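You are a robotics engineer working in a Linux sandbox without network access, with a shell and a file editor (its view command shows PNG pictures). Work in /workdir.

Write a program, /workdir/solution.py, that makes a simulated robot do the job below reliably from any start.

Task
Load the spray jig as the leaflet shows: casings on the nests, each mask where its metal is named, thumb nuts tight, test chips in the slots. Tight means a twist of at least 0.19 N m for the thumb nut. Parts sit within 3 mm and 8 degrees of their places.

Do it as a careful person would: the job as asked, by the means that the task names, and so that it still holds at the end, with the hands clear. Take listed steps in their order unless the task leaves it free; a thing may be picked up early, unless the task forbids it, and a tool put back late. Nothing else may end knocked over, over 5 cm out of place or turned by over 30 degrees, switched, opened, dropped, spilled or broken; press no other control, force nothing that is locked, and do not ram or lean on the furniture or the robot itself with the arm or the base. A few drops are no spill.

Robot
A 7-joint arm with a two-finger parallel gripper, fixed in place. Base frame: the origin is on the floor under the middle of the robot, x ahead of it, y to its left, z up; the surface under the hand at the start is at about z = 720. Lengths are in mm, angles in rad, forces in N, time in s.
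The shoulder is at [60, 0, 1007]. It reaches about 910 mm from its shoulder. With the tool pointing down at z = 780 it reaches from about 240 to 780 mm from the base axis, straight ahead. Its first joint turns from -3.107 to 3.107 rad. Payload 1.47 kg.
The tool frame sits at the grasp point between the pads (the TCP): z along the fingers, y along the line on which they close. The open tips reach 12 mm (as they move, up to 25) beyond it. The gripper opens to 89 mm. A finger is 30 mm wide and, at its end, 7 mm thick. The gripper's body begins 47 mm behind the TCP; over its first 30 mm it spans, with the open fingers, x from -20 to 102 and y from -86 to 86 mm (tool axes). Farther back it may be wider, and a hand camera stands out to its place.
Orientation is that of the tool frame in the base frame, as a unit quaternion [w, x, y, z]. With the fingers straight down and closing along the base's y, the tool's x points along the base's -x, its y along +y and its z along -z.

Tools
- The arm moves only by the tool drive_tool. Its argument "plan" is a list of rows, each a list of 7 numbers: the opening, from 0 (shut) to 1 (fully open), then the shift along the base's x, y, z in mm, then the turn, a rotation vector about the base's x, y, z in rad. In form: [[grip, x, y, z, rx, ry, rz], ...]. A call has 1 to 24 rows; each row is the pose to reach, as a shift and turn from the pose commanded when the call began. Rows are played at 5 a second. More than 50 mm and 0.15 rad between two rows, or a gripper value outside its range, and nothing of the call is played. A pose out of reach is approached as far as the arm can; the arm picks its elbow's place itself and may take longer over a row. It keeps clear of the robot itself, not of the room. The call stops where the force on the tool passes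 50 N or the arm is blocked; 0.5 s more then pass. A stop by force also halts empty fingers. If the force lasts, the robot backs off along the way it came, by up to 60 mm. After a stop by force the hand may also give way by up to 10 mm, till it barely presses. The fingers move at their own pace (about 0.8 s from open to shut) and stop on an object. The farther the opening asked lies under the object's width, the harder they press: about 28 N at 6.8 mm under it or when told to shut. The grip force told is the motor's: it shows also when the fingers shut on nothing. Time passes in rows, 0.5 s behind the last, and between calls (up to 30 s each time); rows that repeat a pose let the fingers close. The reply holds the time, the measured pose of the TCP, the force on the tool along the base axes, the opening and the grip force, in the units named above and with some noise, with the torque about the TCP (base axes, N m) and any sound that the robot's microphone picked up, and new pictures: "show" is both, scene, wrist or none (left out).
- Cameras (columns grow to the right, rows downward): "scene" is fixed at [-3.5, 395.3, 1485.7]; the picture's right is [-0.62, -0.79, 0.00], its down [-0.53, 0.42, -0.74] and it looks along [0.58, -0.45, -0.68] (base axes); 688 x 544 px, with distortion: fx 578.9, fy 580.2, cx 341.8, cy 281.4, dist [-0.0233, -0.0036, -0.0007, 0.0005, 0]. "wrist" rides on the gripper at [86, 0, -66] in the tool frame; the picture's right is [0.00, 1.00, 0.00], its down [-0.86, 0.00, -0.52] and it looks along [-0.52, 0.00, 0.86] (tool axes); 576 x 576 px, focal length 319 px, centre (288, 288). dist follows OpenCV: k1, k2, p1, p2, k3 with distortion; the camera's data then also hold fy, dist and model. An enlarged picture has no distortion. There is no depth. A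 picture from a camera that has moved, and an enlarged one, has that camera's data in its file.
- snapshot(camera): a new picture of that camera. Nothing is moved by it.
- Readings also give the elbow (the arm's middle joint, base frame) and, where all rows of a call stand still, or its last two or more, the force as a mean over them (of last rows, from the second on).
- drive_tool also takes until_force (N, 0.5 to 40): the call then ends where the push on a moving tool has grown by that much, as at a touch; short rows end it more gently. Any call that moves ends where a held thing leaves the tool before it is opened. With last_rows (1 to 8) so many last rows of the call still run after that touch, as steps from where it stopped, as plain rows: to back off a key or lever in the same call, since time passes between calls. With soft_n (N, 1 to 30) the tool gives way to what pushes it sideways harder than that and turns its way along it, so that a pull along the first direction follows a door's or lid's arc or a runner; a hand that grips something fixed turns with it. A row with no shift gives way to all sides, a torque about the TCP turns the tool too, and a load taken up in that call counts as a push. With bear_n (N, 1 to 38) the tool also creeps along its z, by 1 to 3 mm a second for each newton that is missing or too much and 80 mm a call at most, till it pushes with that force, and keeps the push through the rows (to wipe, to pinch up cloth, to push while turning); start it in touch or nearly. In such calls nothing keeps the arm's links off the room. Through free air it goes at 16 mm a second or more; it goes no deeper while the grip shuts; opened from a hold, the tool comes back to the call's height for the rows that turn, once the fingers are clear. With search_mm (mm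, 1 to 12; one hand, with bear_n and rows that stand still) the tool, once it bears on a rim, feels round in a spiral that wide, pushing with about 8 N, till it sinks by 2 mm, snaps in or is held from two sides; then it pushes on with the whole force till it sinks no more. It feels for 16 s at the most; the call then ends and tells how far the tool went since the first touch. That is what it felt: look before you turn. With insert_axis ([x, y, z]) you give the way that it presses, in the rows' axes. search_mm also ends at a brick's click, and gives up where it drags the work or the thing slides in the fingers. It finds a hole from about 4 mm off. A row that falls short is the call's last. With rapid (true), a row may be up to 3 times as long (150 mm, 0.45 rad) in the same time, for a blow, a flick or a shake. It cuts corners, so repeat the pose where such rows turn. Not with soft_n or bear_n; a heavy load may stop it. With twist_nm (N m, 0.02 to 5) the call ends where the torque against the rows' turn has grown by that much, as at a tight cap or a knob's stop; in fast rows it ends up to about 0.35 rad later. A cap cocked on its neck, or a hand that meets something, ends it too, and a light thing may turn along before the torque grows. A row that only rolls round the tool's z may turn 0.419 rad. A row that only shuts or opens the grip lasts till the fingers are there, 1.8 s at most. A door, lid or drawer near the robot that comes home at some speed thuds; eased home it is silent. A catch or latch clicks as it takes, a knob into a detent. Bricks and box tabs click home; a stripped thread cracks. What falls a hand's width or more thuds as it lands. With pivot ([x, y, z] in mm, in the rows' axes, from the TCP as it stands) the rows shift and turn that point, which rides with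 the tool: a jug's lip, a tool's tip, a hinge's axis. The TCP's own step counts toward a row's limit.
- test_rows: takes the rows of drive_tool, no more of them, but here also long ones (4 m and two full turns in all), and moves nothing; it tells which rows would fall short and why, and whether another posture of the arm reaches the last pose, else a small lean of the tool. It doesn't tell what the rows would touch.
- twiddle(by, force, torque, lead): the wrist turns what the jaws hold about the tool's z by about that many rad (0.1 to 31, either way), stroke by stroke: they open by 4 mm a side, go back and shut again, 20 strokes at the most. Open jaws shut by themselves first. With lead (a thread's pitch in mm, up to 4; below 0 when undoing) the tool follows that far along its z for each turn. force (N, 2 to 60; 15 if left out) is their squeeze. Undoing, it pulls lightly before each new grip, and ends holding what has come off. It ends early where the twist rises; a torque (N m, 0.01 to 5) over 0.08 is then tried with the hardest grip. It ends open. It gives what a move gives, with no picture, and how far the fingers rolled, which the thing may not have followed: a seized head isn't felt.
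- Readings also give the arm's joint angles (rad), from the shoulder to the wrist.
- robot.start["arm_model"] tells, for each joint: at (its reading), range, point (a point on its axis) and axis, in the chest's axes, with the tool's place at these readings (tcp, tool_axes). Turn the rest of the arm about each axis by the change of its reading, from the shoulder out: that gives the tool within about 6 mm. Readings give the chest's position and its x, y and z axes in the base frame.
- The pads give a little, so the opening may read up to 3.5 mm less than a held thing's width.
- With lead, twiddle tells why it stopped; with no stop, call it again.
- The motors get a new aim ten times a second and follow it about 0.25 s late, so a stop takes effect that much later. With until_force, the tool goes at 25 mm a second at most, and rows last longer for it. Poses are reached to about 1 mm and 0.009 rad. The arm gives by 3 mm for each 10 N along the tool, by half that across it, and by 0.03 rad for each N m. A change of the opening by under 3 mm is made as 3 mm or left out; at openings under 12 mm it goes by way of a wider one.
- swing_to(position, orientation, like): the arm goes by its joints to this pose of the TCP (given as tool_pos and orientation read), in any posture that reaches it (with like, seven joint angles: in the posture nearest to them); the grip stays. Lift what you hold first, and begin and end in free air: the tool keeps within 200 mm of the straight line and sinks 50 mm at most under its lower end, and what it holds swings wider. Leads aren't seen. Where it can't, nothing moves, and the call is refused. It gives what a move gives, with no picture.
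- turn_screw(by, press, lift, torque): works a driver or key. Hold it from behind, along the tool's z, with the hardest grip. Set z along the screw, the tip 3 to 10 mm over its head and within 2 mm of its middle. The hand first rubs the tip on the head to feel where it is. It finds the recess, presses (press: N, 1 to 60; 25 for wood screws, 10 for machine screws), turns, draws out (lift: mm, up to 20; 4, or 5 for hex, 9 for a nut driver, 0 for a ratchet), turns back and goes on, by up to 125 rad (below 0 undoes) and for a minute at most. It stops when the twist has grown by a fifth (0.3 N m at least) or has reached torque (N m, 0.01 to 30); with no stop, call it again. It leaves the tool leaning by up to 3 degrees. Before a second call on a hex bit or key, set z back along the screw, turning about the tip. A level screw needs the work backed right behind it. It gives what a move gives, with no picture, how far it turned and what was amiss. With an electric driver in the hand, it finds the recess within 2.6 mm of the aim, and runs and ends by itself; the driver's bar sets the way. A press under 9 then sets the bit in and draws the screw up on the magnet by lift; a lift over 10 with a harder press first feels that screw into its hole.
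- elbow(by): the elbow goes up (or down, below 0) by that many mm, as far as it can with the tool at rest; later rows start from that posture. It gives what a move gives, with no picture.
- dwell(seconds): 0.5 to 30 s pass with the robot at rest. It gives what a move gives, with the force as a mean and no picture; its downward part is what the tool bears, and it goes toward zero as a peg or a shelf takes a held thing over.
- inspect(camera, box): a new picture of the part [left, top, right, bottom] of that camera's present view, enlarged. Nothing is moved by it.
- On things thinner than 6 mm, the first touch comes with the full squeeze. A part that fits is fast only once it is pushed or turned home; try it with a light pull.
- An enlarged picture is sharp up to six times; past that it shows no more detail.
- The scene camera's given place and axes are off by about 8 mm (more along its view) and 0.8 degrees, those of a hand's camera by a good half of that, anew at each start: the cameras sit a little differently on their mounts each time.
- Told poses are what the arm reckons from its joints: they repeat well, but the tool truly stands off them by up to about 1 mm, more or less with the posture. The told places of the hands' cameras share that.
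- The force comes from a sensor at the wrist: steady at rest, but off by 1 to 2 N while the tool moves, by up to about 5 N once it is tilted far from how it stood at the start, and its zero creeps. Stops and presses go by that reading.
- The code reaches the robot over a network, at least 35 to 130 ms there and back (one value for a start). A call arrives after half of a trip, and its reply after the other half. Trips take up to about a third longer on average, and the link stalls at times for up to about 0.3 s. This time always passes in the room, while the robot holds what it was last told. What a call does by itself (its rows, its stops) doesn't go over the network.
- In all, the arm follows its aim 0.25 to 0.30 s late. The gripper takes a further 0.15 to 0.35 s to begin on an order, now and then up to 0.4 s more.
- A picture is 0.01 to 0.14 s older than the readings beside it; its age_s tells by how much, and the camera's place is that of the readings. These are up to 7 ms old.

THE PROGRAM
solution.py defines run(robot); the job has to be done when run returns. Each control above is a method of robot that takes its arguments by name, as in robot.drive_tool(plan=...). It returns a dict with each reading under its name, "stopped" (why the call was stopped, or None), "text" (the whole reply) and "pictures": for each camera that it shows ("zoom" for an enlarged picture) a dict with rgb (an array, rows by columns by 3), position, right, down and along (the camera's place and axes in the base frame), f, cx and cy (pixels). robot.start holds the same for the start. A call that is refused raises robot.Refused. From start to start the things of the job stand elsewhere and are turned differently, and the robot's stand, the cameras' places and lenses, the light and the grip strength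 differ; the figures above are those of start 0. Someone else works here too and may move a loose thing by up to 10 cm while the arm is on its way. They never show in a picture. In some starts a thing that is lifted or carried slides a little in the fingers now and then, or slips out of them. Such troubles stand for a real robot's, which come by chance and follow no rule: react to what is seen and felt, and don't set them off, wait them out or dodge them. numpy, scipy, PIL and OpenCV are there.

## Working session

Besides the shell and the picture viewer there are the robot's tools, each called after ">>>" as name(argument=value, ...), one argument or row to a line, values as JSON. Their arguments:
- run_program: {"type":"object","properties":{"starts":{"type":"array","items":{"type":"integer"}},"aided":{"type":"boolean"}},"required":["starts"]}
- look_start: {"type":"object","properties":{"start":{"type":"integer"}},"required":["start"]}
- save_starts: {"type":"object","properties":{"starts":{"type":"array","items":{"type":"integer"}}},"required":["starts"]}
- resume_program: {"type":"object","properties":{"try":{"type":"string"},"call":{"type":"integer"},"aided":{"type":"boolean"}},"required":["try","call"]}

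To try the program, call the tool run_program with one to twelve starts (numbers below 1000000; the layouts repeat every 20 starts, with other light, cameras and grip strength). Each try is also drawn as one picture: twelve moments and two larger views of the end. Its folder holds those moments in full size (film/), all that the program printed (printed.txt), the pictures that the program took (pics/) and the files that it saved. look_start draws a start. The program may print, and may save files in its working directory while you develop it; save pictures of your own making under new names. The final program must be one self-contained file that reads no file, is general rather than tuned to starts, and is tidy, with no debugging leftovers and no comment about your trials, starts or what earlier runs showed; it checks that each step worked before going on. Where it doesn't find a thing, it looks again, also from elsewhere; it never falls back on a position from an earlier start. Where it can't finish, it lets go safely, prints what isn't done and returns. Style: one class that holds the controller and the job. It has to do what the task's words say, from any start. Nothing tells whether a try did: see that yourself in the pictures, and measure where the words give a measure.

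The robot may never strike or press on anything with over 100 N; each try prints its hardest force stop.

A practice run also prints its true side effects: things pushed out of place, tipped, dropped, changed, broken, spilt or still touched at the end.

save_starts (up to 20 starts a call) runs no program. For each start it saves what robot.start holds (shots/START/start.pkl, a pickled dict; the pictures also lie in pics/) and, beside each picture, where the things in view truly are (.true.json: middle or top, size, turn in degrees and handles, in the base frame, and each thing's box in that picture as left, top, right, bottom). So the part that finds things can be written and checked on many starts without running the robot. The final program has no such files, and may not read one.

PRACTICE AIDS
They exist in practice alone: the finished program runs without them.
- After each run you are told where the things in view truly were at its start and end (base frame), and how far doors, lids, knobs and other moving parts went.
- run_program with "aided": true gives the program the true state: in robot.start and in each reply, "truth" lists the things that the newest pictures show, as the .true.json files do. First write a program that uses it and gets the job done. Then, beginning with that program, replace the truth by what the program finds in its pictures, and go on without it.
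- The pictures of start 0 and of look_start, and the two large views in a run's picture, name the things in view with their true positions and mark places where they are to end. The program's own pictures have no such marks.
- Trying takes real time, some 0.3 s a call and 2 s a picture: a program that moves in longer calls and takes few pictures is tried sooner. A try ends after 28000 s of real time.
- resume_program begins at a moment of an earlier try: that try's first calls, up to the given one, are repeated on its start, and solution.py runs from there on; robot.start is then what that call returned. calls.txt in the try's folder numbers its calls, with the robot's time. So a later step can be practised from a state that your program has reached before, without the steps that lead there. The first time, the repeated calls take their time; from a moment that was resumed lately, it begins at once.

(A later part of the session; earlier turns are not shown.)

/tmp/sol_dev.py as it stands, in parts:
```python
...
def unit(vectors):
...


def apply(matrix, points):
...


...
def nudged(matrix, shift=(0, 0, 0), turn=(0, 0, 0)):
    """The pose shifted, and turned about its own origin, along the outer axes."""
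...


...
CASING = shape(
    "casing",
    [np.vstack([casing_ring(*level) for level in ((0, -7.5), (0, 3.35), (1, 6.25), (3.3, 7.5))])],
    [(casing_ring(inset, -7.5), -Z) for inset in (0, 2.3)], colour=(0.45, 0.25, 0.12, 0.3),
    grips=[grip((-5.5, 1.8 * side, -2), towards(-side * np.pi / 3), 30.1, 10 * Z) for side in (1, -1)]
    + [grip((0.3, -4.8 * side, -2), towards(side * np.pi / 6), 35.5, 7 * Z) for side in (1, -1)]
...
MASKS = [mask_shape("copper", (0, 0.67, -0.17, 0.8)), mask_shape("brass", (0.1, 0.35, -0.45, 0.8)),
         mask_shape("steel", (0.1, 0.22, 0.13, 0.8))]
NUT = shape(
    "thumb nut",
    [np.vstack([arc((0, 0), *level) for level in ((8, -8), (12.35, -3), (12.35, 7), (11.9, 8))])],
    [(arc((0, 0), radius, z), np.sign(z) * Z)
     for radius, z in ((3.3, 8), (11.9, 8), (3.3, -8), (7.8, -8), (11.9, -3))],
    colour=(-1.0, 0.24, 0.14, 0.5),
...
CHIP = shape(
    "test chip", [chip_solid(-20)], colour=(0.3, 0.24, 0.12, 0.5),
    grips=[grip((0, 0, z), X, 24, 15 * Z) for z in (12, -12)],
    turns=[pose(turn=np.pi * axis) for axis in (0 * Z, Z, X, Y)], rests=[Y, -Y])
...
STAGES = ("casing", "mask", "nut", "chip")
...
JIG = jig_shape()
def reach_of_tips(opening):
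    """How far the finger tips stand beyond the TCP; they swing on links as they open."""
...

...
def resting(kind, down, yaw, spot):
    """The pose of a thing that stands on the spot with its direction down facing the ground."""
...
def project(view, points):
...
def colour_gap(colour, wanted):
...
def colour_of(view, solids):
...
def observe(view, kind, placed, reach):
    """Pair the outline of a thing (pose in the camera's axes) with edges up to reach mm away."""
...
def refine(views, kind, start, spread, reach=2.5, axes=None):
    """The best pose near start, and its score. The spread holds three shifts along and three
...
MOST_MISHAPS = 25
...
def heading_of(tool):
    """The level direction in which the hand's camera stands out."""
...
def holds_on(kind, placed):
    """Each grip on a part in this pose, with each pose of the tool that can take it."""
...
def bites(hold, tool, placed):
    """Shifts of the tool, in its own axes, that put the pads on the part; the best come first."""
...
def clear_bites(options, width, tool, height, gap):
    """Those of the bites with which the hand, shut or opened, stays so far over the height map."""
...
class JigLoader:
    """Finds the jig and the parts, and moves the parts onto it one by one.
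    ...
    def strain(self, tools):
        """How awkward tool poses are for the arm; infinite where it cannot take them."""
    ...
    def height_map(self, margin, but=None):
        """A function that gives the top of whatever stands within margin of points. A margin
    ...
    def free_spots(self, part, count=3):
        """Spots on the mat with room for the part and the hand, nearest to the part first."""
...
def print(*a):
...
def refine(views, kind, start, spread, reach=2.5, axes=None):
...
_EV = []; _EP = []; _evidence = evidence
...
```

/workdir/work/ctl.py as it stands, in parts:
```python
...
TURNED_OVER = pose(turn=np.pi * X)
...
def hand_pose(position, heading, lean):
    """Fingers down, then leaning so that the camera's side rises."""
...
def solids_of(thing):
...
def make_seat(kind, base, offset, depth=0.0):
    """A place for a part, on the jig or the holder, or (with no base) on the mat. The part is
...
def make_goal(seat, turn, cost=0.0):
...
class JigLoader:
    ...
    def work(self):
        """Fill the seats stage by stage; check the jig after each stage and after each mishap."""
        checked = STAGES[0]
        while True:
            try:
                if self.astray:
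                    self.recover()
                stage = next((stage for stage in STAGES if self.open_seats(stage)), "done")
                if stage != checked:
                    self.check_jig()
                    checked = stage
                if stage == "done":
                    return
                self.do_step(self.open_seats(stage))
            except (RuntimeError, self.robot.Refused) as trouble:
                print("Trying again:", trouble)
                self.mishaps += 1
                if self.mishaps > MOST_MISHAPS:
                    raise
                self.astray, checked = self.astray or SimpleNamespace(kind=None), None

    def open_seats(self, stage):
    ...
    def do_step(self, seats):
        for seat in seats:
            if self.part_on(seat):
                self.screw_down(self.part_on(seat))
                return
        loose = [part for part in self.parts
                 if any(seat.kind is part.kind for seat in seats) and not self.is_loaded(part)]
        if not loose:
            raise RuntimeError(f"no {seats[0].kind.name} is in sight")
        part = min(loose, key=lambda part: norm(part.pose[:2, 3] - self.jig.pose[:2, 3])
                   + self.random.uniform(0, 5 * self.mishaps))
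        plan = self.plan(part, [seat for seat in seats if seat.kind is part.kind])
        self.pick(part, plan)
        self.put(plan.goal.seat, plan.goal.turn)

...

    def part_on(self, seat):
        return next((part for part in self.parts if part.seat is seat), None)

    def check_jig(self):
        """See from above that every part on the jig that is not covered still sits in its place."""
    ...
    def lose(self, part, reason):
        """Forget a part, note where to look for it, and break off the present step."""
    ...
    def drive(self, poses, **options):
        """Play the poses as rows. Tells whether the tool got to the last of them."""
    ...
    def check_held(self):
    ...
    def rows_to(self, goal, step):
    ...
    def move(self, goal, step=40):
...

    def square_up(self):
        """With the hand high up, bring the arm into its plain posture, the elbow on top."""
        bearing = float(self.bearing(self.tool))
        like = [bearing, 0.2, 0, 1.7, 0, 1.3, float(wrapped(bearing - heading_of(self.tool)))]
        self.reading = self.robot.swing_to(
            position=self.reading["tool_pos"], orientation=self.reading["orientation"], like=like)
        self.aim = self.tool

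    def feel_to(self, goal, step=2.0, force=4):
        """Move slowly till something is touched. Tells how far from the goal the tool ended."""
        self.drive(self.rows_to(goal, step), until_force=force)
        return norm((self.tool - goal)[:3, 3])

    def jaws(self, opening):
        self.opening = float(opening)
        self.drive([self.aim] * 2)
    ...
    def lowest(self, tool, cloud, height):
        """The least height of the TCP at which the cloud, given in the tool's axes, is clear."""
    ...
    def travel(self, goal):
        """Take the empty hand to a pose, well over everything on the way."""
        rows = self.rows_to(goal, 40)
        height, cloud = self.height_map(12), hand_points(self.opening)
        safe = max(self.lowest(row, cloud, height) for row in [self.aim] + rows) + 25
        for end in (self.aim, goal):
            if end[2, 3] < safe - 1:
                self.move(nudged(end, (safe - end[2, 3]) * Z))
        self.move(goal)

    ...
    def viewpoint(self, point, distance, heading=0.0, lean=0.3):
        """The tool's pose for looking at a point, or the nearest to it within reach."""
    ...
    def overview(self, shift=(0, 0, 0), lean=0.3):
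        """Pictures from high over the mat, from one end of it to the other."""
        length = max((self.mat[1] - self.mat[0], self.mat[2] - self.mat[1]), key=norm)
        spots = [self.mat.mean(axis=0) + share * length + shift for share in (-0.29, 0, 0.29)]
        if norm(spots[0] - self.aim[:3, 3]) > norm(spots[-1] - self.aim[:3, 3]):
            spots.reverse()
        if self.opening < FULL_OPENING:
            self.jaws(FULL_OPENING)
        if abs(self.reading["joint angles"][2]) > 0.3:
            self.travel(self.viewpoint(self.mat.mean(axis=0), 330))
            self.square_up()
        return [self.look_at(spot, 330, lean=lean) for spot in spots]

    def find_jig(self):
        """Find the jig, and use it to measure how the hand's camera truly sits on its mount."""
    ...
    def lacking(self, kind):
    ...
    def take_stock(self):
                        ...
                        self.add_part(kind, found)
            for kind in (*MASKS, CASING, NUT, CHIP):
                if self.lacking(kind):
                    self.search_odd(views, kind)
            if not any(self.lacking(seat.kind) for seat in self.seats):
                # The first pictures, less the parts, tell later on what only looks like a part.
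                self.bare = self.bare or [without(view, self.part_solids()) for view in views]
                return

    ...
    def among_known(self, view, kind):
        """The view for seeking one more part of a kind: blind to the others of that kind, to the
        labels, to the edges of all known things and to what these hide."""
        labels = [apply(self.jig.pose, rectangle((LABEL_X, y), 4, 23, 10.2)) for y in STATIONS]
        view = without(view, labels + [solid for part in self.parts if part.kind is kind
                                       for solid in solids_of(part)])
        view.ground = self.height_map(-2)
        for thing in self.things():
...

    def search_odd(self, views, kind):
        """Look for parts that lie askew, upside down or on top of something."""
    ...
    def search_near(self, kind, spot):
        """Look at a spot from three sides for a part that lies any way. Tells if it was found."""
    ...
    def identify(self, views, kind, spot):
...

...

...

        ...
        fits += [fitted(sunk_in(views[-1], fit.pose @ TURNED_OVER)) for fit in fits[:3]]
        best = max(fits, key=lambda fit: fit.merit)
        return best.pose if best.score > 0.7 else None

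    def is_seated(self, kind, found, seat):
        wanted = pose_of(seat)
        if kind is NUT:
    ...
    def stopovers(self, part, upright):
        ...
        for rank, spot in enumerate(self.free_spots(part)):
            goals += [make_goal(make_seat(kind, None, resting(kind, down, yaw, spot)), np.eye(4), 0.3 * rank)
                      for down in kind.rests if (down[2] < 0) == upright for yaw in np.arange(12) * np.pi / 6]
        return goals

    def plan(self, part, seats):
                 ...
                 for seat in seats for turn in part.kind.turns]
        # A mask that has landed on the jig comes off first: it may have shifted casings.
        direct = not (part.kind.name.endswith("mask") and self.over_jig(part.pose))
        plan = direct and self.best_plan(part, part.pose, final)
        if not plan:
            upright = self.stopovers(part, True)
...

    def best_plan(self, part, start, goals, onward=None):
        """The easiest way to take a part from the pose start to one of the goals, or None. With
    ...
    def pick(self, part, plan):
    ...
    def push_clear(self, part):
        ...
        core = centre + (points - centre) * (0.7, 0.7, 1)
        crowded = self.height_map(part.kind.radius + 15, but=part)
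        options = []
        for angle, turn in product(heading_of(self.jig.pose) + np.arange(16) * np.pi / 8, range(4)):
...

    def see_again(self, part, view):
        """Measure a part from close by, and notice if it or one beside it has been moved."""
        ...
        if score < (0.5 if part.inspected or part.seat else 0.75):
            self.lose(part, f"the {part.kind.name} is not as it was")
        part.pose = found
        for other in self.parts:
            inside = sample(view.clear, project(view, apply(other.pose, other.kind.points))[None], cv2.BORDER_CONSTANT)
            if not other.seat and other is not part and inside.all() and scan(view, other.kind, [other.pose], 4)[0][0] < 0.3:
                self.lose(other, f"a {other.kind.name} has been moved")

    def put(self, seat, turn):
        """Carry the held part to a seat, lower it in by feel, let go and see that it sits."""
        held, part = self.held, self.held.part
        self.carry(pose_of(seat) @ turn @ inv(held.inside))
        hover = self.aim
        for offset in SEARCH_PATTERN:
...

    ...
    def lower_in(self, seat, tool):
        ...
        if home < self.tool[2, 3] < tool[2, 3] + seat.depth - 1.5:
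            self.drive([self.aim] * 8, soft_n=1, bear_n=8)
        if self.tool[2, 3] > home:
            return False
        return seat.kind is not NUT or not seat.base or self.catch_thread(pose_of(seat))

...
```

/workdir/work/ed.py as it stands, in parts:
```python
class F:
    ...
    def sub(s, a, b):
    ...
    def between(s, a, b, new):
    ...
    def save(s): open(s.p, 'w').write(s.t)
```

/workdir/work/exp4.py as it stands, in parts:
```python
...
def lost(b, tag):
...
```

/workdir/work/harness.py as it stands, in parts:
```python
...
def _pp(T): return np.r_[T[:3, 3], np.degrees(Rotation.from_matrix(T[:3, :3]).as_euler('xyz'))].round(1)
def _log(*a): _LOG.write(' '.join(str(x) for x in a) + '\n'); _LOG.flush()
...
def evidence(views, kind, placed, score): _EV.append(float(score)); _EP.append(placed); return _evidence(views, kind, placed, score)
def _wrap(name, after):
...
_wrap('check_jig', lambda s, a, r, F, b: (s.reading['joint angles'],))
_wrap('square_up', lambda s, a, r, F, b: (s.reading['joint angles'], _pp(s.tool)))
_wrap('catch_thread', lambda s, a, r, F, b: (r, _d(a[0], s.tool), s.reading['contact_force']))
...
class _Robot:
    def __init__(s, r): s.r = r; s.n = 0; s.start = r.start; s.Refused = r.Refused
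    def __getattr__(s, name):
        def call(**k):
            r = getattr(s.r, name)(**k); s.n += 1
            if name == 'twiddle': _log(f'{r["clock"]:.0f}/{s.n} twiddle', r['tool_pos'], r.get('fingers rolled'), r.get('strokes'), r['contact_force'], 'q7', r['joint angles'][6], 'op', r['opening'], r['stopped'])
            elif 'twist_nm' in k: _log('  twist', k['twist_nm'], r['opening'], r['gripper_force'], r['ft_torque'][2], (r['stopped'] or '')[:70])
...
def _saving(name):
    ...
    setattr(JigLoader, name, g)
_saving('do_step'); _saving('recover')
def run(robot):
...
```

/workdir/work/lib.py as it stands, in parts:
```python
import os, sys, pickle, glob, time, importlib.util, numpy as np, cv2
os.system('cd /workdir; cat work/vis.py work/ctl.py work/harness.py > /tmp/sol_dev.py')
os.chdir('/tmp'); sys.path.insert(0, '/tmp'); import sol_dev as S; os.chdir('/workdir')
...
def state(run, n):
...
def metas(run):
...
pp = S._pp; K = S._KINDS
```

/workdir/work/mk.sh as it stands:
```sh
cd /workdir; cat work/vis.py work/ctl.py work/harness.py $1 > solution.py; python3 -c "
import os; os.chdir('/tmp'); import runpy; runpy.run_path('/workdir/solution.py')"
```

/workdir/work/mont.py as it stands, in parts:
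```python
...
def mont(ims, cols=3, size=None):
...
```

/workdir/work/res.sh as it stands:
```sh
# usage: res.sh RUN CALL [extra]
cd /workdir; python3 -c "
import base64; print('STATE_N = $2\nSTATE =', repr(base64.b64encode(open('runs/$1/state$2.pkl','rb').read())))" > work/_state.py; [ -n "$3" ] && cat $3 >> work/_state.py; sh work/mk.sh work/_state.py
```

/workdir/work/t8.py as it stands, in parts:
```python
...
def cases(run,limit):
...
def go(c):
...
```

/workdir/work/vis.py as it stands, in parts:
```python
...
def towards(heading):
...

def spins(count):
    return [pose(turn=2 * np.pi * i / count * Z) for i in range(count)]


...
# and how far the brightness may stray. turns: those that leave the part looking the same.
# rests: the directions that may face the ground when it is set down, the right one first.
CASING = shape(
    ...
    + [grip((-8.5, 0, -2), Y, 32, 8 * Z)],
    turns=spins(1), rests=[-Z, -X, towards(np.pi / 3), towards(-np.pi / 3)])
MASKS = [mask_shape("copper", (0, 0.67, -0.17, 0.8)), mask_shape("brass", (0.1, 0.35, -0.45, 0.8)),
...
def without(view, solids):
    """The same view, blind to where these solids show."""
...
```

```bash
cd /workdir/work && cat > t10.py <<'EOF'
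from lib import *
import warnings; warnings.simplefilter('ignore')
run, n = sys.argv[1], int(sys.argv[2])
j = state(run, n); j.bare = []
for p in j.parts:
    if p.inspected: print(p.kind.name, pp(p.pose)); part = p
height = j.height_map(2, but=part)
spot = np.array([500, 100., j.level]); spot = j.free_spots(part)[0]; print(spot)
for down in [Z] + CASING.rests:
    print('down', down)
    for yaw in (0, np.pi/2, np.pi, -np.pi/2):
        P = resting(CASING, down, yaw, spot)
        res = {}
        for hold, tool in holds_on(CASING, P):
            if not np.isfinite(j.strain(tool)): continue
            b = clear_bites(bites(hold, tool, P), hold.width, tool, height, 1.7)
            if b: res.setdefault((tuple(hold.centre.tolist()), round(float(heading_of(tool)),1)), []).append(round(float(np.arcsin(tool[2,0])),2))
        print('  yaw %.1f' % yaw, {k: (min(v), max(v)) for k, v in res.items() if abs(k[1]) < 1})
EOF
python3 t10.py 025_start107 79
```

```text
casing [ 504.  -189.8  735.3 -180.     0.    30.2]
[ 504.48 -190.06  727.75]
down [0. 0. 1.]
  yaw 0.0 {((-5.5, 1.8, -2.0), -0.5): (-0.48, 1.28), ((-5.5, -1.8, -2.0), 0.5): (-0.48, 1.28), ((-8.5, 0.0, -2.0), 0.0): (-0.48, 1.28)}
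  yaw 1.6 {((0.3, -4.8, -2.0), -0.5): (-0.48, 1.28), ((0.3, 4.8, -2.0), 0.5): (-0.56, 1.28)}
  yaw 3.1 {((-5.5, 1.8, -2.0), -0.5): (-0.56, 1.28), ((-5.5, -1.8, -2.0), 0.5): (-0.56, 1.28), ((-8.5, 0.0, -2.0), -0.0): (-0.48, 1.28)}
  yaw -1.6 {((0.3, -4.8, -2.0), -0.5): (-0.56, 1.28), ((0.3, 4.8, -2.0), 0.5): (-0.48, 1.28)}
down [-0. -0. -1.]
  yaw 0.0 {((-5.5, 1.8, -2.0), 0.5): (-0.56, 1.28), ((-5.5, -1.8, -2.0), -0.5): (-0.56, 1.28), ((-8.5, 0.0, -2.0), 0.0): (-0.48, 1.28)}
  yaw 1.6 {((0.3, -4.8, -2.0), 0.5): (-0.4, 1.28), ((0.3, 4.8, -2.0), -0.5): (-0.56, 1.28)}
  yaw 3.1 {((-5.5, 1.8, -2.0), 0.5): (-0.48, 1.28), ((-5.5, -1.8, -2.0), -0.5): (-0.48, 1.28), ((-8.5, 0.0, -2.0), -0.0): (-0.48, 1.28)}
  yaw -1.6 {((0.3, -4.8, -2.0), 0.5): (-0.56, 1.28), ((0.3, 4.8, -2.0), -0.5): (-0.4, 1.28)}
down [-1. -0. -0.]
  yaw 0.0 {((-8.5, 0.0, -2.0), 0.0): (-0.48, 1.28)}
  yaw 1.6 {}
  yaw 3.1 {((-8.5, 0.0, -2.0), -0.0): (-0.48, 1.28)}
  yaw -1.6 {}
down [0.5  0.87 0.  ]
  yaw 0.0 {}
  yaw 1.6 {((0.3, 4.8, -2.0), -0.0): (-0.4, 1.28)}
  yaw 3.1 {}
  yaw -1.6 {((0.3, 4.8, -2.0), 0.0): (-0.4, 1.28)}
down [ 0.5  -0.87  0.  ]
  yaw 0.0 {}
  yaw 1.6 {((0.3, -4.8, -2.0), -0.0): (-0.4, 1.28)}
  yaw 3.1 {}
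  yaw -1.6 {((0.3, -4.8, -2.0), 0.0): (-0.48, 1.28)}
```

```bash
cd /workdir && grep -h "check_jig" runs/025_start10[0-4]/log.txt | awk 'NR%6==0' | cut -c1-100 | head -12; for r in runs/025_start*; do echo $r $(grep SCENARIO $r/log.txt) $(grep -c "identify test chip" $r/log.txt) $(tail -2 $r/log.txt | head -1 | cut -c1-80); done; grep "identify test chip" runs/025_start*/log.txt | cut -c10-170 | head -40
```

```text
319/187 check_jig [0.81, 0.061, -1.002, 2.452, 0.553, 0.246, -0.689]
260/126 check_jig [-0.6, 0.026, 0.41, 2.487, 0.398, 0.201, -0.569]
1031/748 check_jig [-0.204, 0.021, 0.009, 2.489, 0.414, 0.204, -0.581]
1733/1345 check_jig [-0.182, 0.023, -0.014, 2.487, 0.433, 0.206, -0.6]
2274/1740 check_jig [0.086, 0.028, -0.281, 2.478, 0.431, 0.218, -0.59]
226/143 check_jig [-0.255, -0.003, 0.038, 2.466, 0.367, 0.257, -0.552]
587/289 check_jig [-0.255, -0.007, 0.038, 2.47, 0.37, 0.255, -0.553]
800/385 check_jig [-0.34, -0.009, 0.126, 2.471, 0.375, 0.255, -0.559]
1125/520 check_jig [-0.606, -0.007, 0.391, 2.464, 0.375, 0.26, -0.555]
1187/484 check_jig [-1.789, 0.096, 1.562, 2.51, 0.058, 0.195, -0.3]
2595/934 check_jig [-1.817, -0.616, 1.566, 2.382, 1.316, 0.679, -1.164]
4086/1418 check_jig [-1.81, -0.686, 1.543, 2.388, 1.372, 0.74, -1.187]
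runs/025_start100 SCENARIO chip 6 ## The jig is loaded.
runs/025_start101 SCENARIO casing 0 ## Not done: casing, casing, casing, casing, casing
runs/025_start102 SCENARIO chip 35 ## Not done: test chip, test chip
runs/025_start103 SCENARIO mask 0 ## Not done: copper mask, steel mask, casing, brass mask
runs/025_start104 SCENARIO mask 0 ## Not done: casing, copper mask, steel mask, brass mask
runs/025_start105 SCENARIO casing 0 ## Not done: casing, casing, casing, casing, casing
runs/025_start106 SCENARIO nut 0 ## The jig is loaded.
runs/025_start107 SCENARIO casing 0 ## Not done: casing, casing, casing, casing, casing, casing
runs/025_start108 SCENARIO casing 0 ## Not done: casing, casing, casing, casing, casing
runs/025_start109 SCENARIO casing 0 ## Not done: casing, casing, casing, casing, casing
runs/025_start110 SCENARIO casing 0 ## Not done: casing, casing, casing, casing, casing, casing
runs/025_start111 SCENARIO casing 0 ## Not done: casing, casing, casing, casing, casing, casing
start100/log.txt:194/120 identify test chip [571. -65. 737.] [ 542.3  -44.1  734.5  -72.9    0.9 -106.9] [0.99 0.99 0.99 0.99 0.99 0.99 0.99 0.99]
start100/log.txt:227/139 identify test chip [542. -44. 737.] [ 539.9  -43.5  730.7  -89.4    1.2 -109.2] [0.99 0.99 0.99 0.99 0.99 0.99 0.99 0.99]
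start100/log.txt:272/162 identify test chip [588.  14. 737.] [ 553.9   23.3  737.7 -106.7  -15.    49.7] [0.99 0.99 0.99 0.99 0.99 0.99 0.99 0.99]
start100/log.txt:313/185 identify test chip [ 624. -108.  737.] [ 638.3 -124.9  764.4  101.4  -15.7   47.4] [0.86 0.86 0.85 0.51 0.43 0.38 0.19 0.14]
start100/log.txt:422/262 identify test chip [ 564. -196.  737.] [ 539.7 -196.4  730.4  -91.4    2.    81.3] [0.99 0.99 0.99 0.99 0.99 0.99 0.99 0.99]
start100/log.txt:543/331 identify test chip [567. 132. 737.] [566.5 132.2 730.3 -91.6  -1.1  90. ] [0.99 0.99 0.99 0.99 0.99 0.99 0.99 0.99]
start102/log.txt:181/118 identify test chip [572. -64. 737.] [ 546.5  -53.2  735.8  107.     4.5 -104.6] [0.99 0.99 0.99 0.99 0.99 0.99 0.99 0.99]
start102/log.txt:219/141 identify test chip [598.  14. 737.] [609.1  12.8 748.7 -90.   69.1  89.3] [0.9  0.9  0.9  0.9  0.89 0.89 0.88 0.88]
start102/log.txt:253/157 identify test chip [517.  51. 737.] None [0.44 0.41 0.32 0.31 0.31 0.3  0.27 0.26]
start102/log.txt:305/171 identify test chip [ 470. -478.  737.] [ 461.1 -467.9  744.7  -67.7   89.1 -157.5] [0.82 0.8  0.73 0.73 0.73 0.71 0.7  0.7 ]
start102/log.txt:340/187 identify test chip [ 415. -422.  737.] [ 456.6 -452.5  740.7  -88.1  -79.3  178. ] [0.73 0.72 0.72 0.71 0.71 0.68 0.67 0.67]
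start102/log.txt:375/203 identify test chip [ 418. -492.  737.] [ 456.7 -484.9  739.9   91.2   79.6    1.2] [0.72 0.72 0.72 0.72 0.72 0.72 0.72 0.71]
start102/log.txt:415/225 identify test chip [ 625. -105.  737.] None [0.22 0.14 0.11 0.09 0.08 0.08 0.06 0.05]
start102/log.txt:471/241 identify test chip [710. 325. 737.] None [0.38 0.38 0.37 0.37 0.37 0.37 0.36 0.36]
start102/log.txt:486/247 identify test chip [588. 325. 737.] None [0.45 0.45 0.44 0.43 0.37 0.35 0.34 0.34]
start102/log.txt:504/254 identify test chip [ 471. -435.  737.] [ 470.5 -439.7  737.4  -91.7  -67.1    1.9] [0.84 0.84 0.84 0.84 0.84 0.84 0.84 0.83]
start102/log.txt:539/270 identify test chip [ 415. -417.  737.] [ 469.7 -439.5  733.9  -94.2   41.8   -3.9] [0.88 0.75 0.75 0.74 0.73 0.73 0.73 0.73]
start102/log.txt:578/287 identify test chip [ 416. -387.  737.] [ 456.8 -439.   740.9  -91.3   79.7   -1.4] [0.76 0.75 0.74 0.73 0.73 0.73 0.73 0.71]
start102/log.txt:615/303 identify test chip [ 413. -439.  737.] [ 470.  -440.   733.   -90.3   42.3   -0.4] [0.87 0.87 0.84 0.73 0.73 0.73 0.69 0.68]
start102/log.txt:649/319 identify test chip [ 415. -440.  737.] [ 467.5 -440.   730.9  -91.7   20.2   -0.7] [0.72 0.71 0.71 0.7  0.7  0.7  0.65 0.64]
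start102/log.txt:683/335 identify test chip [ 412. -440.  737.] [ 469.8 -439.8  733.5  -89.8  -41.4  179.8] [0.88 0.84 0.84 0.73 0.73 0.73 0.73 0.73]
start102/log.txt:719/351 identify test chip [ 414. -417.  737.] [ 469.8 -439.3  733.2  -93.3   42.2   -2.9] [0.87 0.87 0.81 0.75 0.74 0.73 0.73 0.72]
start102/log.txt:756/367 identify test chip [ 405. -467.  737.] [ 469.4 -440.8  733.8   92.    40.4    1.9] [0.88 0.87 0.7  0.7  0.65 0.65 0.64 0.64]
start102/log.txt:793/383 identify test chip [ 415. -441.  737.] [ 471.9 -440.2  738.2  -92.   -60.5 -178.1] [0.83 0.74 0.74 0.72 0.72 0.72 0.71 0.71]
start102/log.txt:829/399 identify test chip [ 407. -467.  737.] [ 469.3 -440.9  734.2   92.7   41.1    2.6] [0.87 0.87 0.82 0.7  0.7  0.69 0.66 0.64]
start102/log.txt:866/416 identify test chip [ 502. -520.  737.] [ 473.  -489.9  738.3  -93.1   64.2   -2.5] [0.85 0.83 0.82 0.82 0.82 0.76 0.75 0.65]
start102/log.txt:903/433 identify test chip [ 473. -570.  737.] [ 491.7 -526.8  730.9   42.   -85.4  -41.7] [0.78 0.77 0.76 0.75 0.72 0.72 0.71 0.71]
start102/log.txt:936/449 identify test chip [ 418. -523.  737.] [ 467.6 -490.2  730.6  -89.3   19.9    0.3] [0.74 0.74 0.7  0.69 0.69 0.68 0.68 0.67]
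start102/log.txt:974/465 identify test chip [ 418. -540.  737.] None [0.76 0.7  0.69 0.68 0.67 0.67 0.66 0.63]
start102/log.txt:1018/479 identify test chip [709. 325. 737.] None [0.43 0.43 0.43 0.43 0.43 0.43 0.42 0.42]
start102/log.txt:1036/486 identify test chip [ 470. -476.  737.] [ 470.3 -490.8  738.3  -82.5  -67.6   -7.4] [0.76 0.76 0.74 0.74 0.71 0.71 0.7  0.7 ]
start102/log.txt:1070/502 identify test chip [ 415. -468.  737.] None [0.69 0.68 0.66 0.66 0.66 0.66 0.65 0.65]
start102/log.txt:1119/518 identify test chip [ 471. -474.  737.] [ 460.9 -480.7  744.7 -117.8  -89.1   27.8] [0.72 0.72 0.72 0.7  0.7  0.69 0.68 0.68]
start102/log.txt:1151/534 identify test chip [ 508. -568.  737.] None [0.8  0.77 0.77 0.77 0.77 0.76 0.76 0.75]
start102/log.txt:1199/548 identify test chip [698. 325. 737.] None [0.47 0.47 0.47 0.47 0.47 0.47 0.46 0.46]
start102/log.txt:1213/554 identify test chip [596. 325. 737.] None [0.49 0.46 0.46 0.45 0.44 0.44 0.4  0.38]
start102/log.txt:1228/560 identify test chip [631.  19. 737.] [608.3  12.9 748.9  91.5 -67.2 -91.8] [0.78 0.78 0.77 0.73 0.35 0.34 0.33 0.33]
start102/log.txt:1264/576 identify test chip [516.  51. 737.] None [0.4  0.39 0.38 0.37 0.36 0.34 0.32 0.32]
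start102/log.txt:1320/592 identify test chip [699. 325. 737.] None [0.51 0.49 0.46 0.46 0.46 0.46 0.46 0.45]
start102/log.txt:1336/598 identify test chip [587. 325. 737.] None [0.48 0.46 0.45 0.44 0.43 0.42 0.41 0.38]
```

```bash
cd /workdir && grep -E "identify|FORCED" runs/025_start101/log.txt | head -4 | cut -c1-150; cat work/crop.py; cd work; python3 -c "
from lib import *
M=metas('025_start101'); print([k for k in sorted(M) if k<=80])"
```

```text
FORCED casing [ 601.3 -186.7  783.3    0.5   -1.2  138. ]
93/50 identify casing [ 601. -187.  737.] None [0.68 0.68 0.68 0.68 0.68 0.68 0.68 0.56]
147/64 identify casing [586. 221. 737.] [584.3 221.2 735.   -1.3  -1.  175. ] [1. 1. 1. 1. 1. 1. 1. 1.]
165/71 identify casing [ 482. -430.  737.] None [0.66 0.66 0.65 0.64 0.64 0.63 0.62 0.6 ]
from lib import *
from mont import mont
# usage: crop.py cols run:n:x,y,z:half ...
ims=[]; cache={}
for a in sys.argv[2:]:
    run,ns,p,h=a.split(':'); M=cache.setdefault(run,metas(run)); p=np.array(eval(p),float)
    for n in ns.split(','):
        n=max(k for k in M if k<=int(n)); v=getview(M[n]); u,w=project(v,p); r=float(h)*v.f/norm(p-v.camera[:3,3]); s=192/r
        im=cv2.imread(M[n]['file'])[:,:,::-1]
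        im=cv2.warpAffine(im,np.array([[s,0,192-s*u],[0,s,192-s*w]]),(384,384),flags=cv2.INTER_CUBIC).copy(); cv2.putText(im,f'{run[-3:]}/{n}',(5,20),0,0.6,(255,255,0),2); ims.append(im)
cv2.imwrite('/workdir/work/v.png',mont(ims,int(sys.argv[1]),384)[:,:,::-1])
[7, 9, 11, 13, 15, 17, 19, 23, 25, 27, 29, 32, 46, 48, 50, 52, 54, 56, 58, 60, 62, 64, 67, 69, 71, 73, 75, 77, 79]
```

```bash
cd /workdir/work && python3 crop.py 3 025_start101:46,48,50:590,-186,748:45
```

```text
(no output)
```

View /workdir/work/v.png

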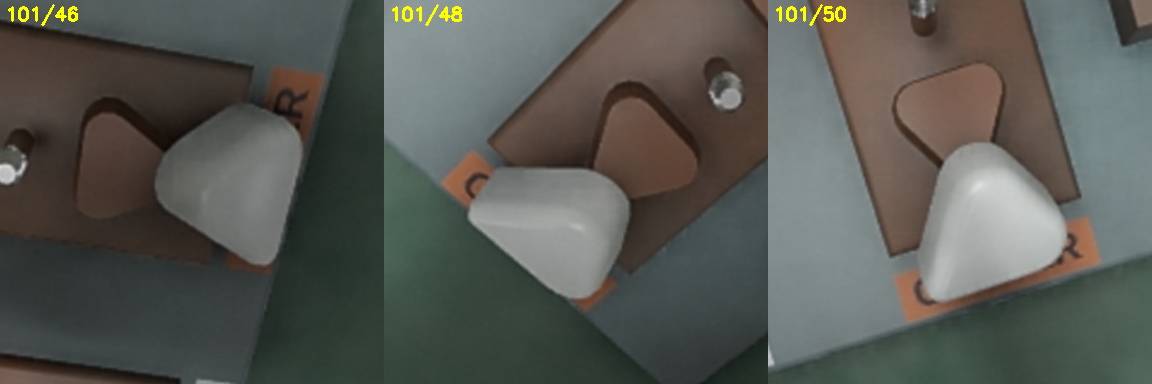

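```bash
cd /workdir/work && cat > t11.py <<'EOF'
from t8 import *
from mont import mont
run, idx = sys.argv[1], int(sys.argv[2])
c = cases(run, [idx])[0]
keep = {}
f = JigLoader.identify
def g(self, views, kind, spot): keep.update(views=views, kind=kind, j=self); return f(self, views, kind, spot)
JigLoader.identify = g
print(go(c))
views, kind, j = keep['views'], keep['kind'], keep['j']
order = np.argsort(S._EV)[::-1]
for i in order[:8:2]:
    P = S._EP[i]; pts = apply(P, kind.points); body = apply(P, kind.body)
    print(pp(P), round(S._EV[i], 2), 'raw', [round(refine([v], kind, P, (0.01,)*3+(0,0,0), 0.6)[1], 2) for v in views], 'sink %.1f float %.1f' % ((views[0].ground(pts) - pts[:, 2]).max(), (body[:, 2] - j.height_map(2)(body)).min()), 'col %.1f' % colour_gap(np.median([colour_of(v, [pts]) for v in views], axis=0), kind.colour), 'before', [round(refine([v], kind, P, (1, 1, 0, 0, 0, 0.02), 1.5)[1], 2) for v in j.bare])
P = S._EP[order[0]]; ims = []
for v in views:
    u, w = project(v, P[:3, 3]); r = 1.8 * kind.radius * v.f / norm(P[:3, 3] - v.camera[:3, 3]); s = 150 / r; A = np.array([[s, 0, 150 - s * u], [0, s, 150 - s * w]])
    im = cv2.warpAffine((v.rgb * (0.6 + 0.4 * v.clear[..., None])).astype(np.uint8), A, (300, 300)).copy()
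    o = observe(v, kind, inv(v.camera) @ P, 0.6)
    for p, cl, wt in zip(project(v, apply(P, o.points)), o.clear, o.weight): cv2.circle(im, (A @ (*p, 1)).round().astype(int).tolist(), 1, (0, 255, 0) if wt > .5 else (255, 0, 0) if cl else (0, 0, 255), -1)
    ims.append(im)
cv2.imwrite('/workdir/work/v.png', mont(ims, 3, 300)[:, :, ::-1])
EOF
python3 t11.py 025_start101 0
```

```text
101/50 casing old None                                     new None                       up 0.65 side 0.37 down 0.26 7s
[ 579.1 -186.4  748.5  -28.5   18.5  115.3] 0.65 raw [np.float64(0.69), np.float64(0.64), np.float64(0.79)] sink 1.2 float -7.4 col 0.4 before [np.float64(0.47), np.float64(0.51), np.float64(0.0)]
[ 579.  -194.1  748.6   30.6   16.5 -116.6] 0.62 raw [np.float64(0.67), np.float64(0.61), np.float64(0.7)] sink 0.6 float -7.2 col 0.3 before [np.float64(0.49), np.float64(0.47), np.float64(0.0)]
[ 584.7 -190.2  752.7   -0.6  -35.5    0.3] 0.53 raw [np.float64(0.57), np.float64(0.49), np.float64(0.61)] sink 0.5 float -4.6 col 0.4 before [np.float64(0.48), np.float64(0.35), np.float64(0.0)]
[ 580.8 -194.1  747.2 -158.3   20.7 -116.5] 0.26 raw [np.float64(0.3), np.float64(0.3), np.float64(0.51)] sink 2.8 float -7.9 col 0.4 before [np.float64(0.53), np.float64(0.32), np.float64(0.0)]
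```

View /workdir/work/v.png

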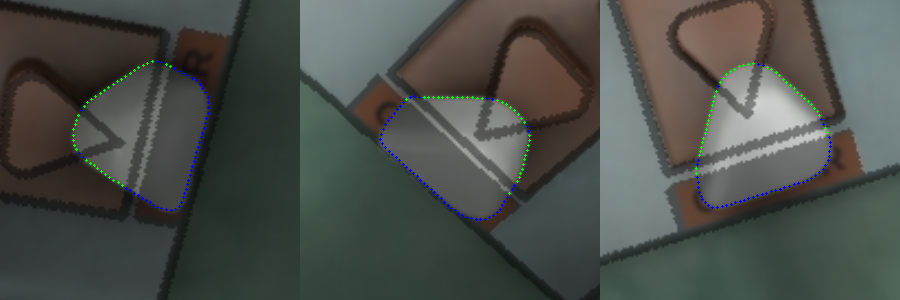

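```bash
cd /workdir && cp work/vis.py work/vis_025.py && cp work/ctl.py work/ctl_025.py && cat work/ed.py && python3 - <<'EOF'
import sys; sys.path.insert(0, 'work')
from ed import F
v = F('work/vis.py')
v.sub('''def spins(count):''', '''def tipped(angle, heading):
    """The direction that faces the ground when a thing is tipped so far towards a heading."""
    return np.sin(angle) * towards(heading) - np.cos(angle) * Z


def spins(count):''')
v.sub('''    turns=spins(1), rests=[-Z, -X, towards(np.pi / 3), towards(-np.pi / 3)])''',
      '''    turns=spins(1), rests=[-Z, tipped(1.45, np.pi), *(tipped(0.5, i * np.pi / 3) for i in (-1, 1, 3))])''')
v.sub('''# rests: the directions that may face the ground when it is set down, the right one first.''',
      '''# rests: the directions that may face the ground when it is let go; tipped a little, it rights itself.''')
v.save()
c = F('work/ctl.py')
c.between('''        """The view for seeking one more part of a kind''', '''        view.ground = self.height_map(-2)''',
'''        """The view for seeking one more part of a kind: blind to the others of that kind, to the
        edges of all known things and to what these hide."""
        view = without(view, [solid for part in self.parts if part.kind is kind for solid in solids_of(part)])
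''')
c.save()
EOF
sed -n '/def among_known/,/return view/p' work/ctl.py
```

```text
class F:
    def __init__(s, p): s.p = p; s.t = open(p).read()
    def sub(s, a, b):
        assert s.t.count(a) == 1, (s.t.count(a), a); s.t = s.t.replace(a, b)
    def between(s, a, b, new):
        assert s.t.count(a) == 1, (s.t.count(a), a); i = s.t.index(a); j = s.t.index(b, i + len(a)); s.t = s.t[:i] + new + s.t[j:]
    def save(s): open(s.p, 'w').write(s.t)
    def among_known(self, view, kind):
        """The view for seeking one more part of a kind: blind to the others of that kind, to the
        edges of all known things and to what these hide."""
        view = without(view, [solid for part in self.parts if part.kind is kind for solid in solids_of(part)])
        view.ground = self.height_map(-2)
        for thing in self.things():
            points, _ = outline(thing.kind, apply(inv(thing.pose), view.camera[:3, 3]), 0.8)
            points = apply(thing.pose, points)
            for uv in np.clip(project(view, points[in_sight(view, points)]), -9, 4000):
                cv2.circle(view.clear, uv.round().astype(int).tolist(), 2, 0, -1)
        return view
```

```bash
cd /workdir && python3 - <<'EOF'
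import sys; sys.path.insert(0, 'work')
from ed import F
c = F('work/ctl.py')
c.between('''                stage = next((stage for stage in STAGES if self.open_seats(stage)), "done")''', '''            except (RuntimeError, self.robot.Refused) as trouble:
                print("Trying again:"''',
'''                stage = next((stage for stage in STAGES if self.open_seats(stage)), "done")
                stray = next((part for part in self.parts
                              if not part.seat and self.over_jig(part.pose, part.kind.radius / 2)), None)
                if stray:
                    # A mask that has landed on the jig may have shifted casings, so it is laid aside.
                    self.transfer(stray, [] if stage == "mask" else self.open_seats(stage))
                elif stage != checked:
                    self.check_jig()
                    checked = stage
                elif stage == "done":
                    return
                else:
                    self.do_step(self.open_seats(stage))
''')
c.between('''        plan = self.plan(part, [seat for seat in seats if seat.kind is part.kind])''', '''    def part_on(self, seat):''',
'''        self.transfer(part, seats)

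    def transfer(self, part, seats):
        """Put a part on one of the seats that suits it, or else down beside the jig."""
        plan = self.plan(part, [seat for seat in seats if seat.kind is part.kind and not self.part_on(seat)])
        self.pick(part, plan)
        self.put(plan.goal.seat, plan.goal.turn)

    def is_loaded(self, part):
        return part.seat is not None and part.seat.base is self.jig

    def over_jig(self, placed, margin=0):
        at = apply(inv(self.jig.pose), placed[:3, 3])
        return np.all((at > JIG.points.min(axis=0) - margin)[:2] & (at < JIG.points.max(axis=0) + margin)[:2])

''')
c.between('''    def square_up(self):''', '''    def feel_to(''',
'''    def square_up(self):
        """If the arm has wound itself up, lift the hand high and swing into the plain posture."""
        first, _, upper_arm, _, forearm, wrist, _ = self.reading["joint angles"]
        if abs(first) < 2 and abs(upper_arm) < 0.6 and abs(forearm) < 2 and wrist > 0:
            return
        self.drive(self.rows_to(nudged(self.aim, max(0, self.level + 230 - self.aim[2, 3]) * Z), 30))
        goal = self.viewpoint(self.mat.mean(axis=0), 330)
        bearing = float(self.bearing(goal))
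        x, y, z, w = Rotation.from_matrix(goal[:3, :3]).as_quat().tolist()
        self.reading = self.robot.swing_to(position=goal[:3, 3].tolist(), orientation=[w, x, y, z],
                                           like=[bearing, 0.2, 0, 1.7, 0, 1.3, bearing])
        self.aim = self.tool
        self.check_held()

''')
c.sub('''        """Take the empty hand to a pose, well over everything on the way."""
''', '''        """Take the empty hand to a pose, well over everything on the way."""
        self.square_up()
''')
c.sub('''        if abs(self.reading["joint angles"][2]) > 0.3:
            self.travel(self.viewpoint(self.mat.mean(axis=0), 330))
            self.square_up()
''', '')
c.sub('''        held, part = self.held, self.held.part
        part.pose = self.tool @ held.inside
        height, cloud''', '''        self.square_up()
        held, part = self.held, self.held.part
        part.pose = self.tool @ held.inside
        height, cloud''')
c.sub('''        # A mask that has landed on the jig comes off first: it may have shifted casings.
        direct = not (part.kind.name.endswith("mask") and self.over_jig(part.pose))
        plan = direct and self.best_plan(part, part.pose, final)
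''', '''        plan = self.best_plan(part, part.pose, final)
''')
c.between('''            goals += [make_goal(make_seat(kind, None, resting''', '''        return goals''',
'''            goals += [make_goal(make_seat(kind, None, resting(kind, down, yaw, spot)), np.eye(4),
                                0.3 * rank + 10 * upright * (1 + down[2]))
                      for down in kind.rests if (down[2] < -0.5) == upright for yaw in np.arange(12) * np.pi / 6]
''')
c.sub('''            self.drive([self.aim] * 8, soft_n=1, bear_n=8)
''', '''            self.drive([self.aim] * 8, soft_n=1, bear_n=8)
            self.drive([self.aim] * 4, bear_n=2.5)
''')
c.sub('''        best = max(fits, key=lambda fit: fit.merit)
        return best.pose if best.score > 0.7 else None
''', '''        best = max(fits, key=lambda fit: fit.merit)
        # In the open a part shows all of its outline; against the jig some of it is lost.
        needed = 0.68 if self.over_jig(best.pose, kind.radius) else 0.82
        return best.pose if max(fit.score for fit in fits) > needed else None
''')
c.sub('''            self.lose(part, f"the {part.kind.name} is not as it was")
        part.pose = found
''', '''            self.lose(part, f"the {part.kind.name} is not as it was")
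        if not (part.inspected or part.seat) and self.mishaps:
            turned = refine([view], kind, found @ TURNED_OVER, (3, 3, 0, 0, 0, 0.1), 2)
            if evidence([view], kind, *turned) > evidence([view], kind, found, score):
                self.lose(part, f"the {part.kind.name} may be upside down")
        part.pose = found
''')
c.sub('''            for kind in (*MASKS, CASING, NUT, CHIP):
                if self.lacking(kind):
                    self.search_odd(views, kind)
''', '''            for kind in (*MASKS, CASING, NUT, CHIP):
                if self.lacking(kind):
                    self.search_odd(views, kind)
                for y in (-100, 0, 100):
                    if self.lacking(kind) and self.mishaps:
                        self.search_near(kind, apply(self.jig.pose, y * Y))
''')
c.between('''        crowded = self.height_map(part.kind.radius + 15, but=part)
''', '''    def see_again(''',
'''        crowded, refuge = self.height_map(part.kind.radius + 15, but=part), self.free_spots(part, 1)[0]
        options = []
        for angle, turn in product(heading_of(self.jig.pose) + np.arange(16) * np.pi / 8, range(4)):
            way = towards(angle)
            behind = ((centre - points) @ way).max() + (7 if turn % 2 else 15) + 5
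            steps = np.arange(20, 130, 5)
            crowding = np.abs(crowded(centre + steps[:, None] * way) - self.level)
            length = steps[np.argmin(crowding + steps / 20)]
            tool = hand_pose(centre - behind * way, angle + turn * np.pi / 2, 0)
            z = max(self.lowest(nudged(tool, step * way), cloud, height) for step in range(0, length + 6, 5))
            tool[2, 3] = max(z + 1.5, points[:, 2].min() + 1 + reach_of_tips(0))
            bite = points[:, 2].max() - tool[2, 3] + reach_of_tips(0)
            snag = max((height(core + step * way) - points[:, 2].min()).max() for step in range(10, length, 5))
            cost = self.strain(tool) + self.strain(nudged(tool, length * way)) + length / 100
            cost += max(snag, 0) / 2 + max(6 - bite, 0) + 20 * (bite < 1.5) + crowding.min() / 10
            cost += norm(centre + length * way - refuge) / 100 + self.random.uniform(0, 0.5 * self.mishaps)
            options.append((cost, tool, (length + 5) * way))
        cost, tool, shift = min(options, key=lambda option: option[0])
        if np.isfinite(cost):
            self.opening = 0.0
            self.travel(nudged(tool, 40 * Z))
            self.feel_to(tool, 4)
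            start = self.tool
            self.feel_to(nudged(self.aim, shift), 4, force=8)
            # It is sought part of the way along, as it may have been left behind.
            part.pose = nudged(part.pose, 0.65 * (self.tool - start)[:3, 3])
            self.move(nudged(self.aim, -3 * unit(shift)))

''')
c.save()
h = F('work/harness.py')
h.sub("""_wrap('square_up', lambda s, a, r, F, b: (s.reading['joint angles'], _pp(s.tool)))""", "")
h.sub("""            if name == 'twiddle':""", """            if name == 'swing_to': _log(f'{r["clock"]:.0f}/{s.n} swing', s.q, '->', r['joint angles'])
            s.q = r.get('joint angles')
            if name == 'twiddle':""")
h.sub("s.r = r; s.n = 0;", "s.r = r; s.n = 0; s.q = None;")
h.sub("_saving('do_step'); _saving('recover')", "_saving('transfer'); _saving('recover')")
h.save()
EOF
sh work/mk.sh; cd work; python3 t9.py 025_start107 79 2>&1 | grep -v Warn; grep -h "check_jig" ../runs/02[2-4]*/log.txt | cut -c1-100 | head
```

```text
casing [ 504.  -189.8  735.3 -180.     0.    30.2]
final None
up None
side None
1.339921474456787
  from side [ 504.5 -190.1  746.    -0.   -83.1    0. ] [ 658.4 -188.8  749.4    0.     0.     0.3] 32 [-8.5  0.  -2. ] [-1.   0.  20.1] [(0.0, 1.28, 0.0), (0.01, -0.17, -0.0)]
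  from side [ 504.5 -190.1  746.    -0.   -83.1  150. ] [ 602.  -104.1  749.4    0.     0.  -179.7] 32 [-8.5  0.  -2. ] [-13.1   0.   14.9] [(-0.52, -0.24, -0.0), (0.01, 1.21, 0.0)]
  from side [ 504.5 -190.1  746.    -0.   -83.1  -60. ] [ 658.4 -188.8  749.4    0.     0.     0.3] 32 [-8.5  0.  -2. ] [-1.  -0.  20.1] [(-1.05, 1.28, 0.0), (0.01, -0.17, -0.0)]
  from side [ 493.  -130.2  746.    -0.   -83.1   90. ] [ 602.4 -189.1  749.4    0.     0.  -179.7] 32 [-8.5  0.  -2. ] [-13.1   0.   14.9] [(-1.57, -0.24, -0.0), (0.01, 1.21, 0.0)]
  from side [ 493.  -130.2  746.     0.   -83.1 -120. ] [ 602.4 -189.1  749.4    0.     0.  -179.7] 32 [-8.5  0.  -2. ] [-13.1   0.   14.9] [(1.05, -0.24, -0.0), (0.01, 1.21, 0.0)]
  from side [ 493.  -249.9  746.     0.   -83.1   30. ] [ 602.  -104.1  749.4    0.     0.  -179.7] 32 [-8.5  0.  -2. ] [-13.1   0.   14.9] [(-2.62, -0.24, -0.0), (0.01, 1.21, -0.0)]
  from side [ 493.  -249.9  746.    -0.   -83.1 -180. ] [ 602.  -104.1  749.4    0.     0.  -179.7] 32 [-8.5  0.  -2. ] [-13.1   0.   14.9] [(-0.0, -0.24, -0.0), (0.01, 1.21, 0.0)]
  from side [ 493.  -249.9  746.    -0.   -83.1  -30. ] [ 658.4 -188.8  749.4    0.     0.     0.3] 32 [-8.5  0.  -2. ] [-1.   0.  20.1] [(-0.52, 1.28, 0.0), (0.01, -0.17, 0.0)]
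5.268064498901367
```

```bash
cd /workdir/work && for a in 1.5 1.54; do sed -i -E "s/tipped\(1\.[0-9]+, np.pi\)/tipped($a, np.pi)/" vis.py; python3 t9.py 025_start107 79 2>&1 | grep -v Warn | head -7 | cut -c1-190; done
```

```text
casing [ 504.  -189.8  735.3 -180.     0.    30.2]
final None
up None
side None
1.4689738750457764
  from side [ 504.5 -190.1  745.7   -0.   -85.9    0. ] [ 504.5 -190.1  742.7   -0.   -28.6    0. ] 32 [-8.5  0.  -2. ] [-3.2  0.  13.9] [(0.0, 0.88, 0.0), (-0.0, -0.12, 0.0)]
  from side [ 504.5 -190.1  745.7   -0.   -85.9  150. ] [ 602.  -104.1  749.4    0.     0.  -179.7] 32 [-8.5  0.  -2. ] [-12.7  -0.   14.8] [(-0.52, -0.24, -0.0), (0.01, 1.26, 0.0)]
casing [ 504.  -189.8  735.3 -180.     0.    30.2]
final None
up None
side [ 504.5 -190.1  745.5   -0.   -88.2  150. ] 32 [-8.5  0.  -2. ] [-0.3 -0.  23.7] [(0.53, -0.32, -0.0), (-0.52, 1.28, -0.0)]
0.7890591621398926
  from side [ 504.5 -190.1  745.5   -0.   -88.2    0. ] [ 504.5 -190.1  742.7   -0.   -28.6    0. ] 32 [-8.5  0.  -2. ] [-3.5  0.  14.7] [(-0.0, 0.88, 0.0), (-0.0, -0.16, 0.0)]
  from side [ 504.5 -190.1  745.5   -0.   -88.2  150. ] [ 504.5 -190.1  742.7   -0.   -28.6  150. ] 32 [-8.5  0.  -2. ] [-6.3  0.  14.8] [(-0.52, -0.24, -0.0), (-0.52, 0.8, -0.0)]
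```

```bash
cd /workdir && cat > work/h_lim.py <<'EOF'
def HOOK(j):
    global MOST_MISHAPS
    j.mishaps = 0; MOST_MISHAPS = 7
    put = j.put; n0 = sum(s.done for s in j.seats)
    def put2(seat, turn):
        put(seat, turn)
        if sum(s.done for s in j.seats) >= n0 + globals().get('STEPS', 1): raise KeyboardInterrupt
    def work(w=j.work):
        try: w()
        except KeyboardInterrupt: print('step done')
    j.put, j.work = put2, work
EOF
sh work/res.sh 025_start107 79 work/h_lim.py; (cd work; python3 t8.py 025_start101:0,1,2,3,4,5 025_start102:0,1,2,3,4,5,6,9,10,12,20 025_start100:0,2,3 025_start106:0,1,2,3 025_start103:0,1,2,3 025_start105:0,1,2,3,4,5 > t8.out 2>&1 &)
```

```text
(no output)
```

>>> resume_program(
  try="025_start107",
  call=79,
)

```text
start 107: the program ran to its end; ended at 292 s after 88 calls; force stops 0; side effects: none; picture: runs/026_start107/film.png
truly, at the start (base frame, mm): white casing middle [725.0, 290.0, 735.0], turned -82.0 degrees; white casing middle [725.0, 220.0, 735.0], turned -100.0 degrees; white casing middle [655.0, 290.0, 735.0], turned -87.0 degrees; white casing middle [655.0, 220.0, 735.0], turned 82.0 degrees; white casing middle [585.0, 290.0, 735.0], turned 95.0 degrees; white casing middle [585.0, 220.0, 735.0], turned 86.0 degrees; brass spray mask middle [665.0, -402.0, 739.0], turned -88.0 degrees; steel spray mask middle [665.0, -487.0, 739.0], turned -92.0 degrees; copper spray mask middle [665.0, -317.0, 739.0], turned -89.0 degrees; test chip middle [510.0, 280.0, 751.0], turned -90.0 degrees; test chip middle [510.0, 230.0, 751.0], turned -90.0 degrees; thumb nut middle [540.0, -315.0, 736.0], turned -90.0 degrees; thumb nut middle [540.0, -377.0, 736.0], turned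 -90.0 degrees; thumb nut middle [540.0, -439.0, 736.0], turned -90.0 degrees; spray jig middle [625.0, -105.0, 747.0], turned -90.0 degrees; spray jig board middle [625.0, -95.0, 733.0], turned -90.0 degrees
truly, at the end (base frame, mm): white casing middle [725.0, 290.0, 735.0], turned -82.0 degrees; white casing middle [725.0, 220.0, 735.0], turned -100.0 degrees; white casing middle [655.0, 290.0, 735.0], turned -87.0 degrees; white casing middle [602.0, -20.0, 750.0], turned 90.0 degrees; white casing middle [585.0, 290.0, 735.0], turned 95.0 degrees; white casing middle [585.0, 220.0, 735.0], turned 86.0 degrees; brass spray mask middle [665.0, -402.0, 739.0], turned -88.0 degrees; steel spray mask middle [665.0, -487.0, 739.0], turned -92.0 degrees; copper spray mask middle [665.0, -317.0, 739.0], turned -89.0 degrees; test chip middle [510.0, 280.0, 751.0], turned -90.0 degrees; test chip middle [510.0, 230.0, 751.0], turned -90.0 degrees; thumb nut middle [540.0, -315.0, 736.0], turned -90.0 degrees; thumb nut middle [540.0, -377.0, 736.0], turned -90.0 degrees; thumb nut middle [540.0, -439.0, 736.0], turned -90.0 degrees; spray jig middle [625.0, -105.0, 747.0], turned -90.0 degrees; spray jig board middle [625.0, -95.0, 733.0], turned -90.0 degrees
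Trying again: the casing was set down to be gripped anew
Trying again: the casing was set down to be gripped anew
step done
Not done: casing, casing, casing, casing, casing
```

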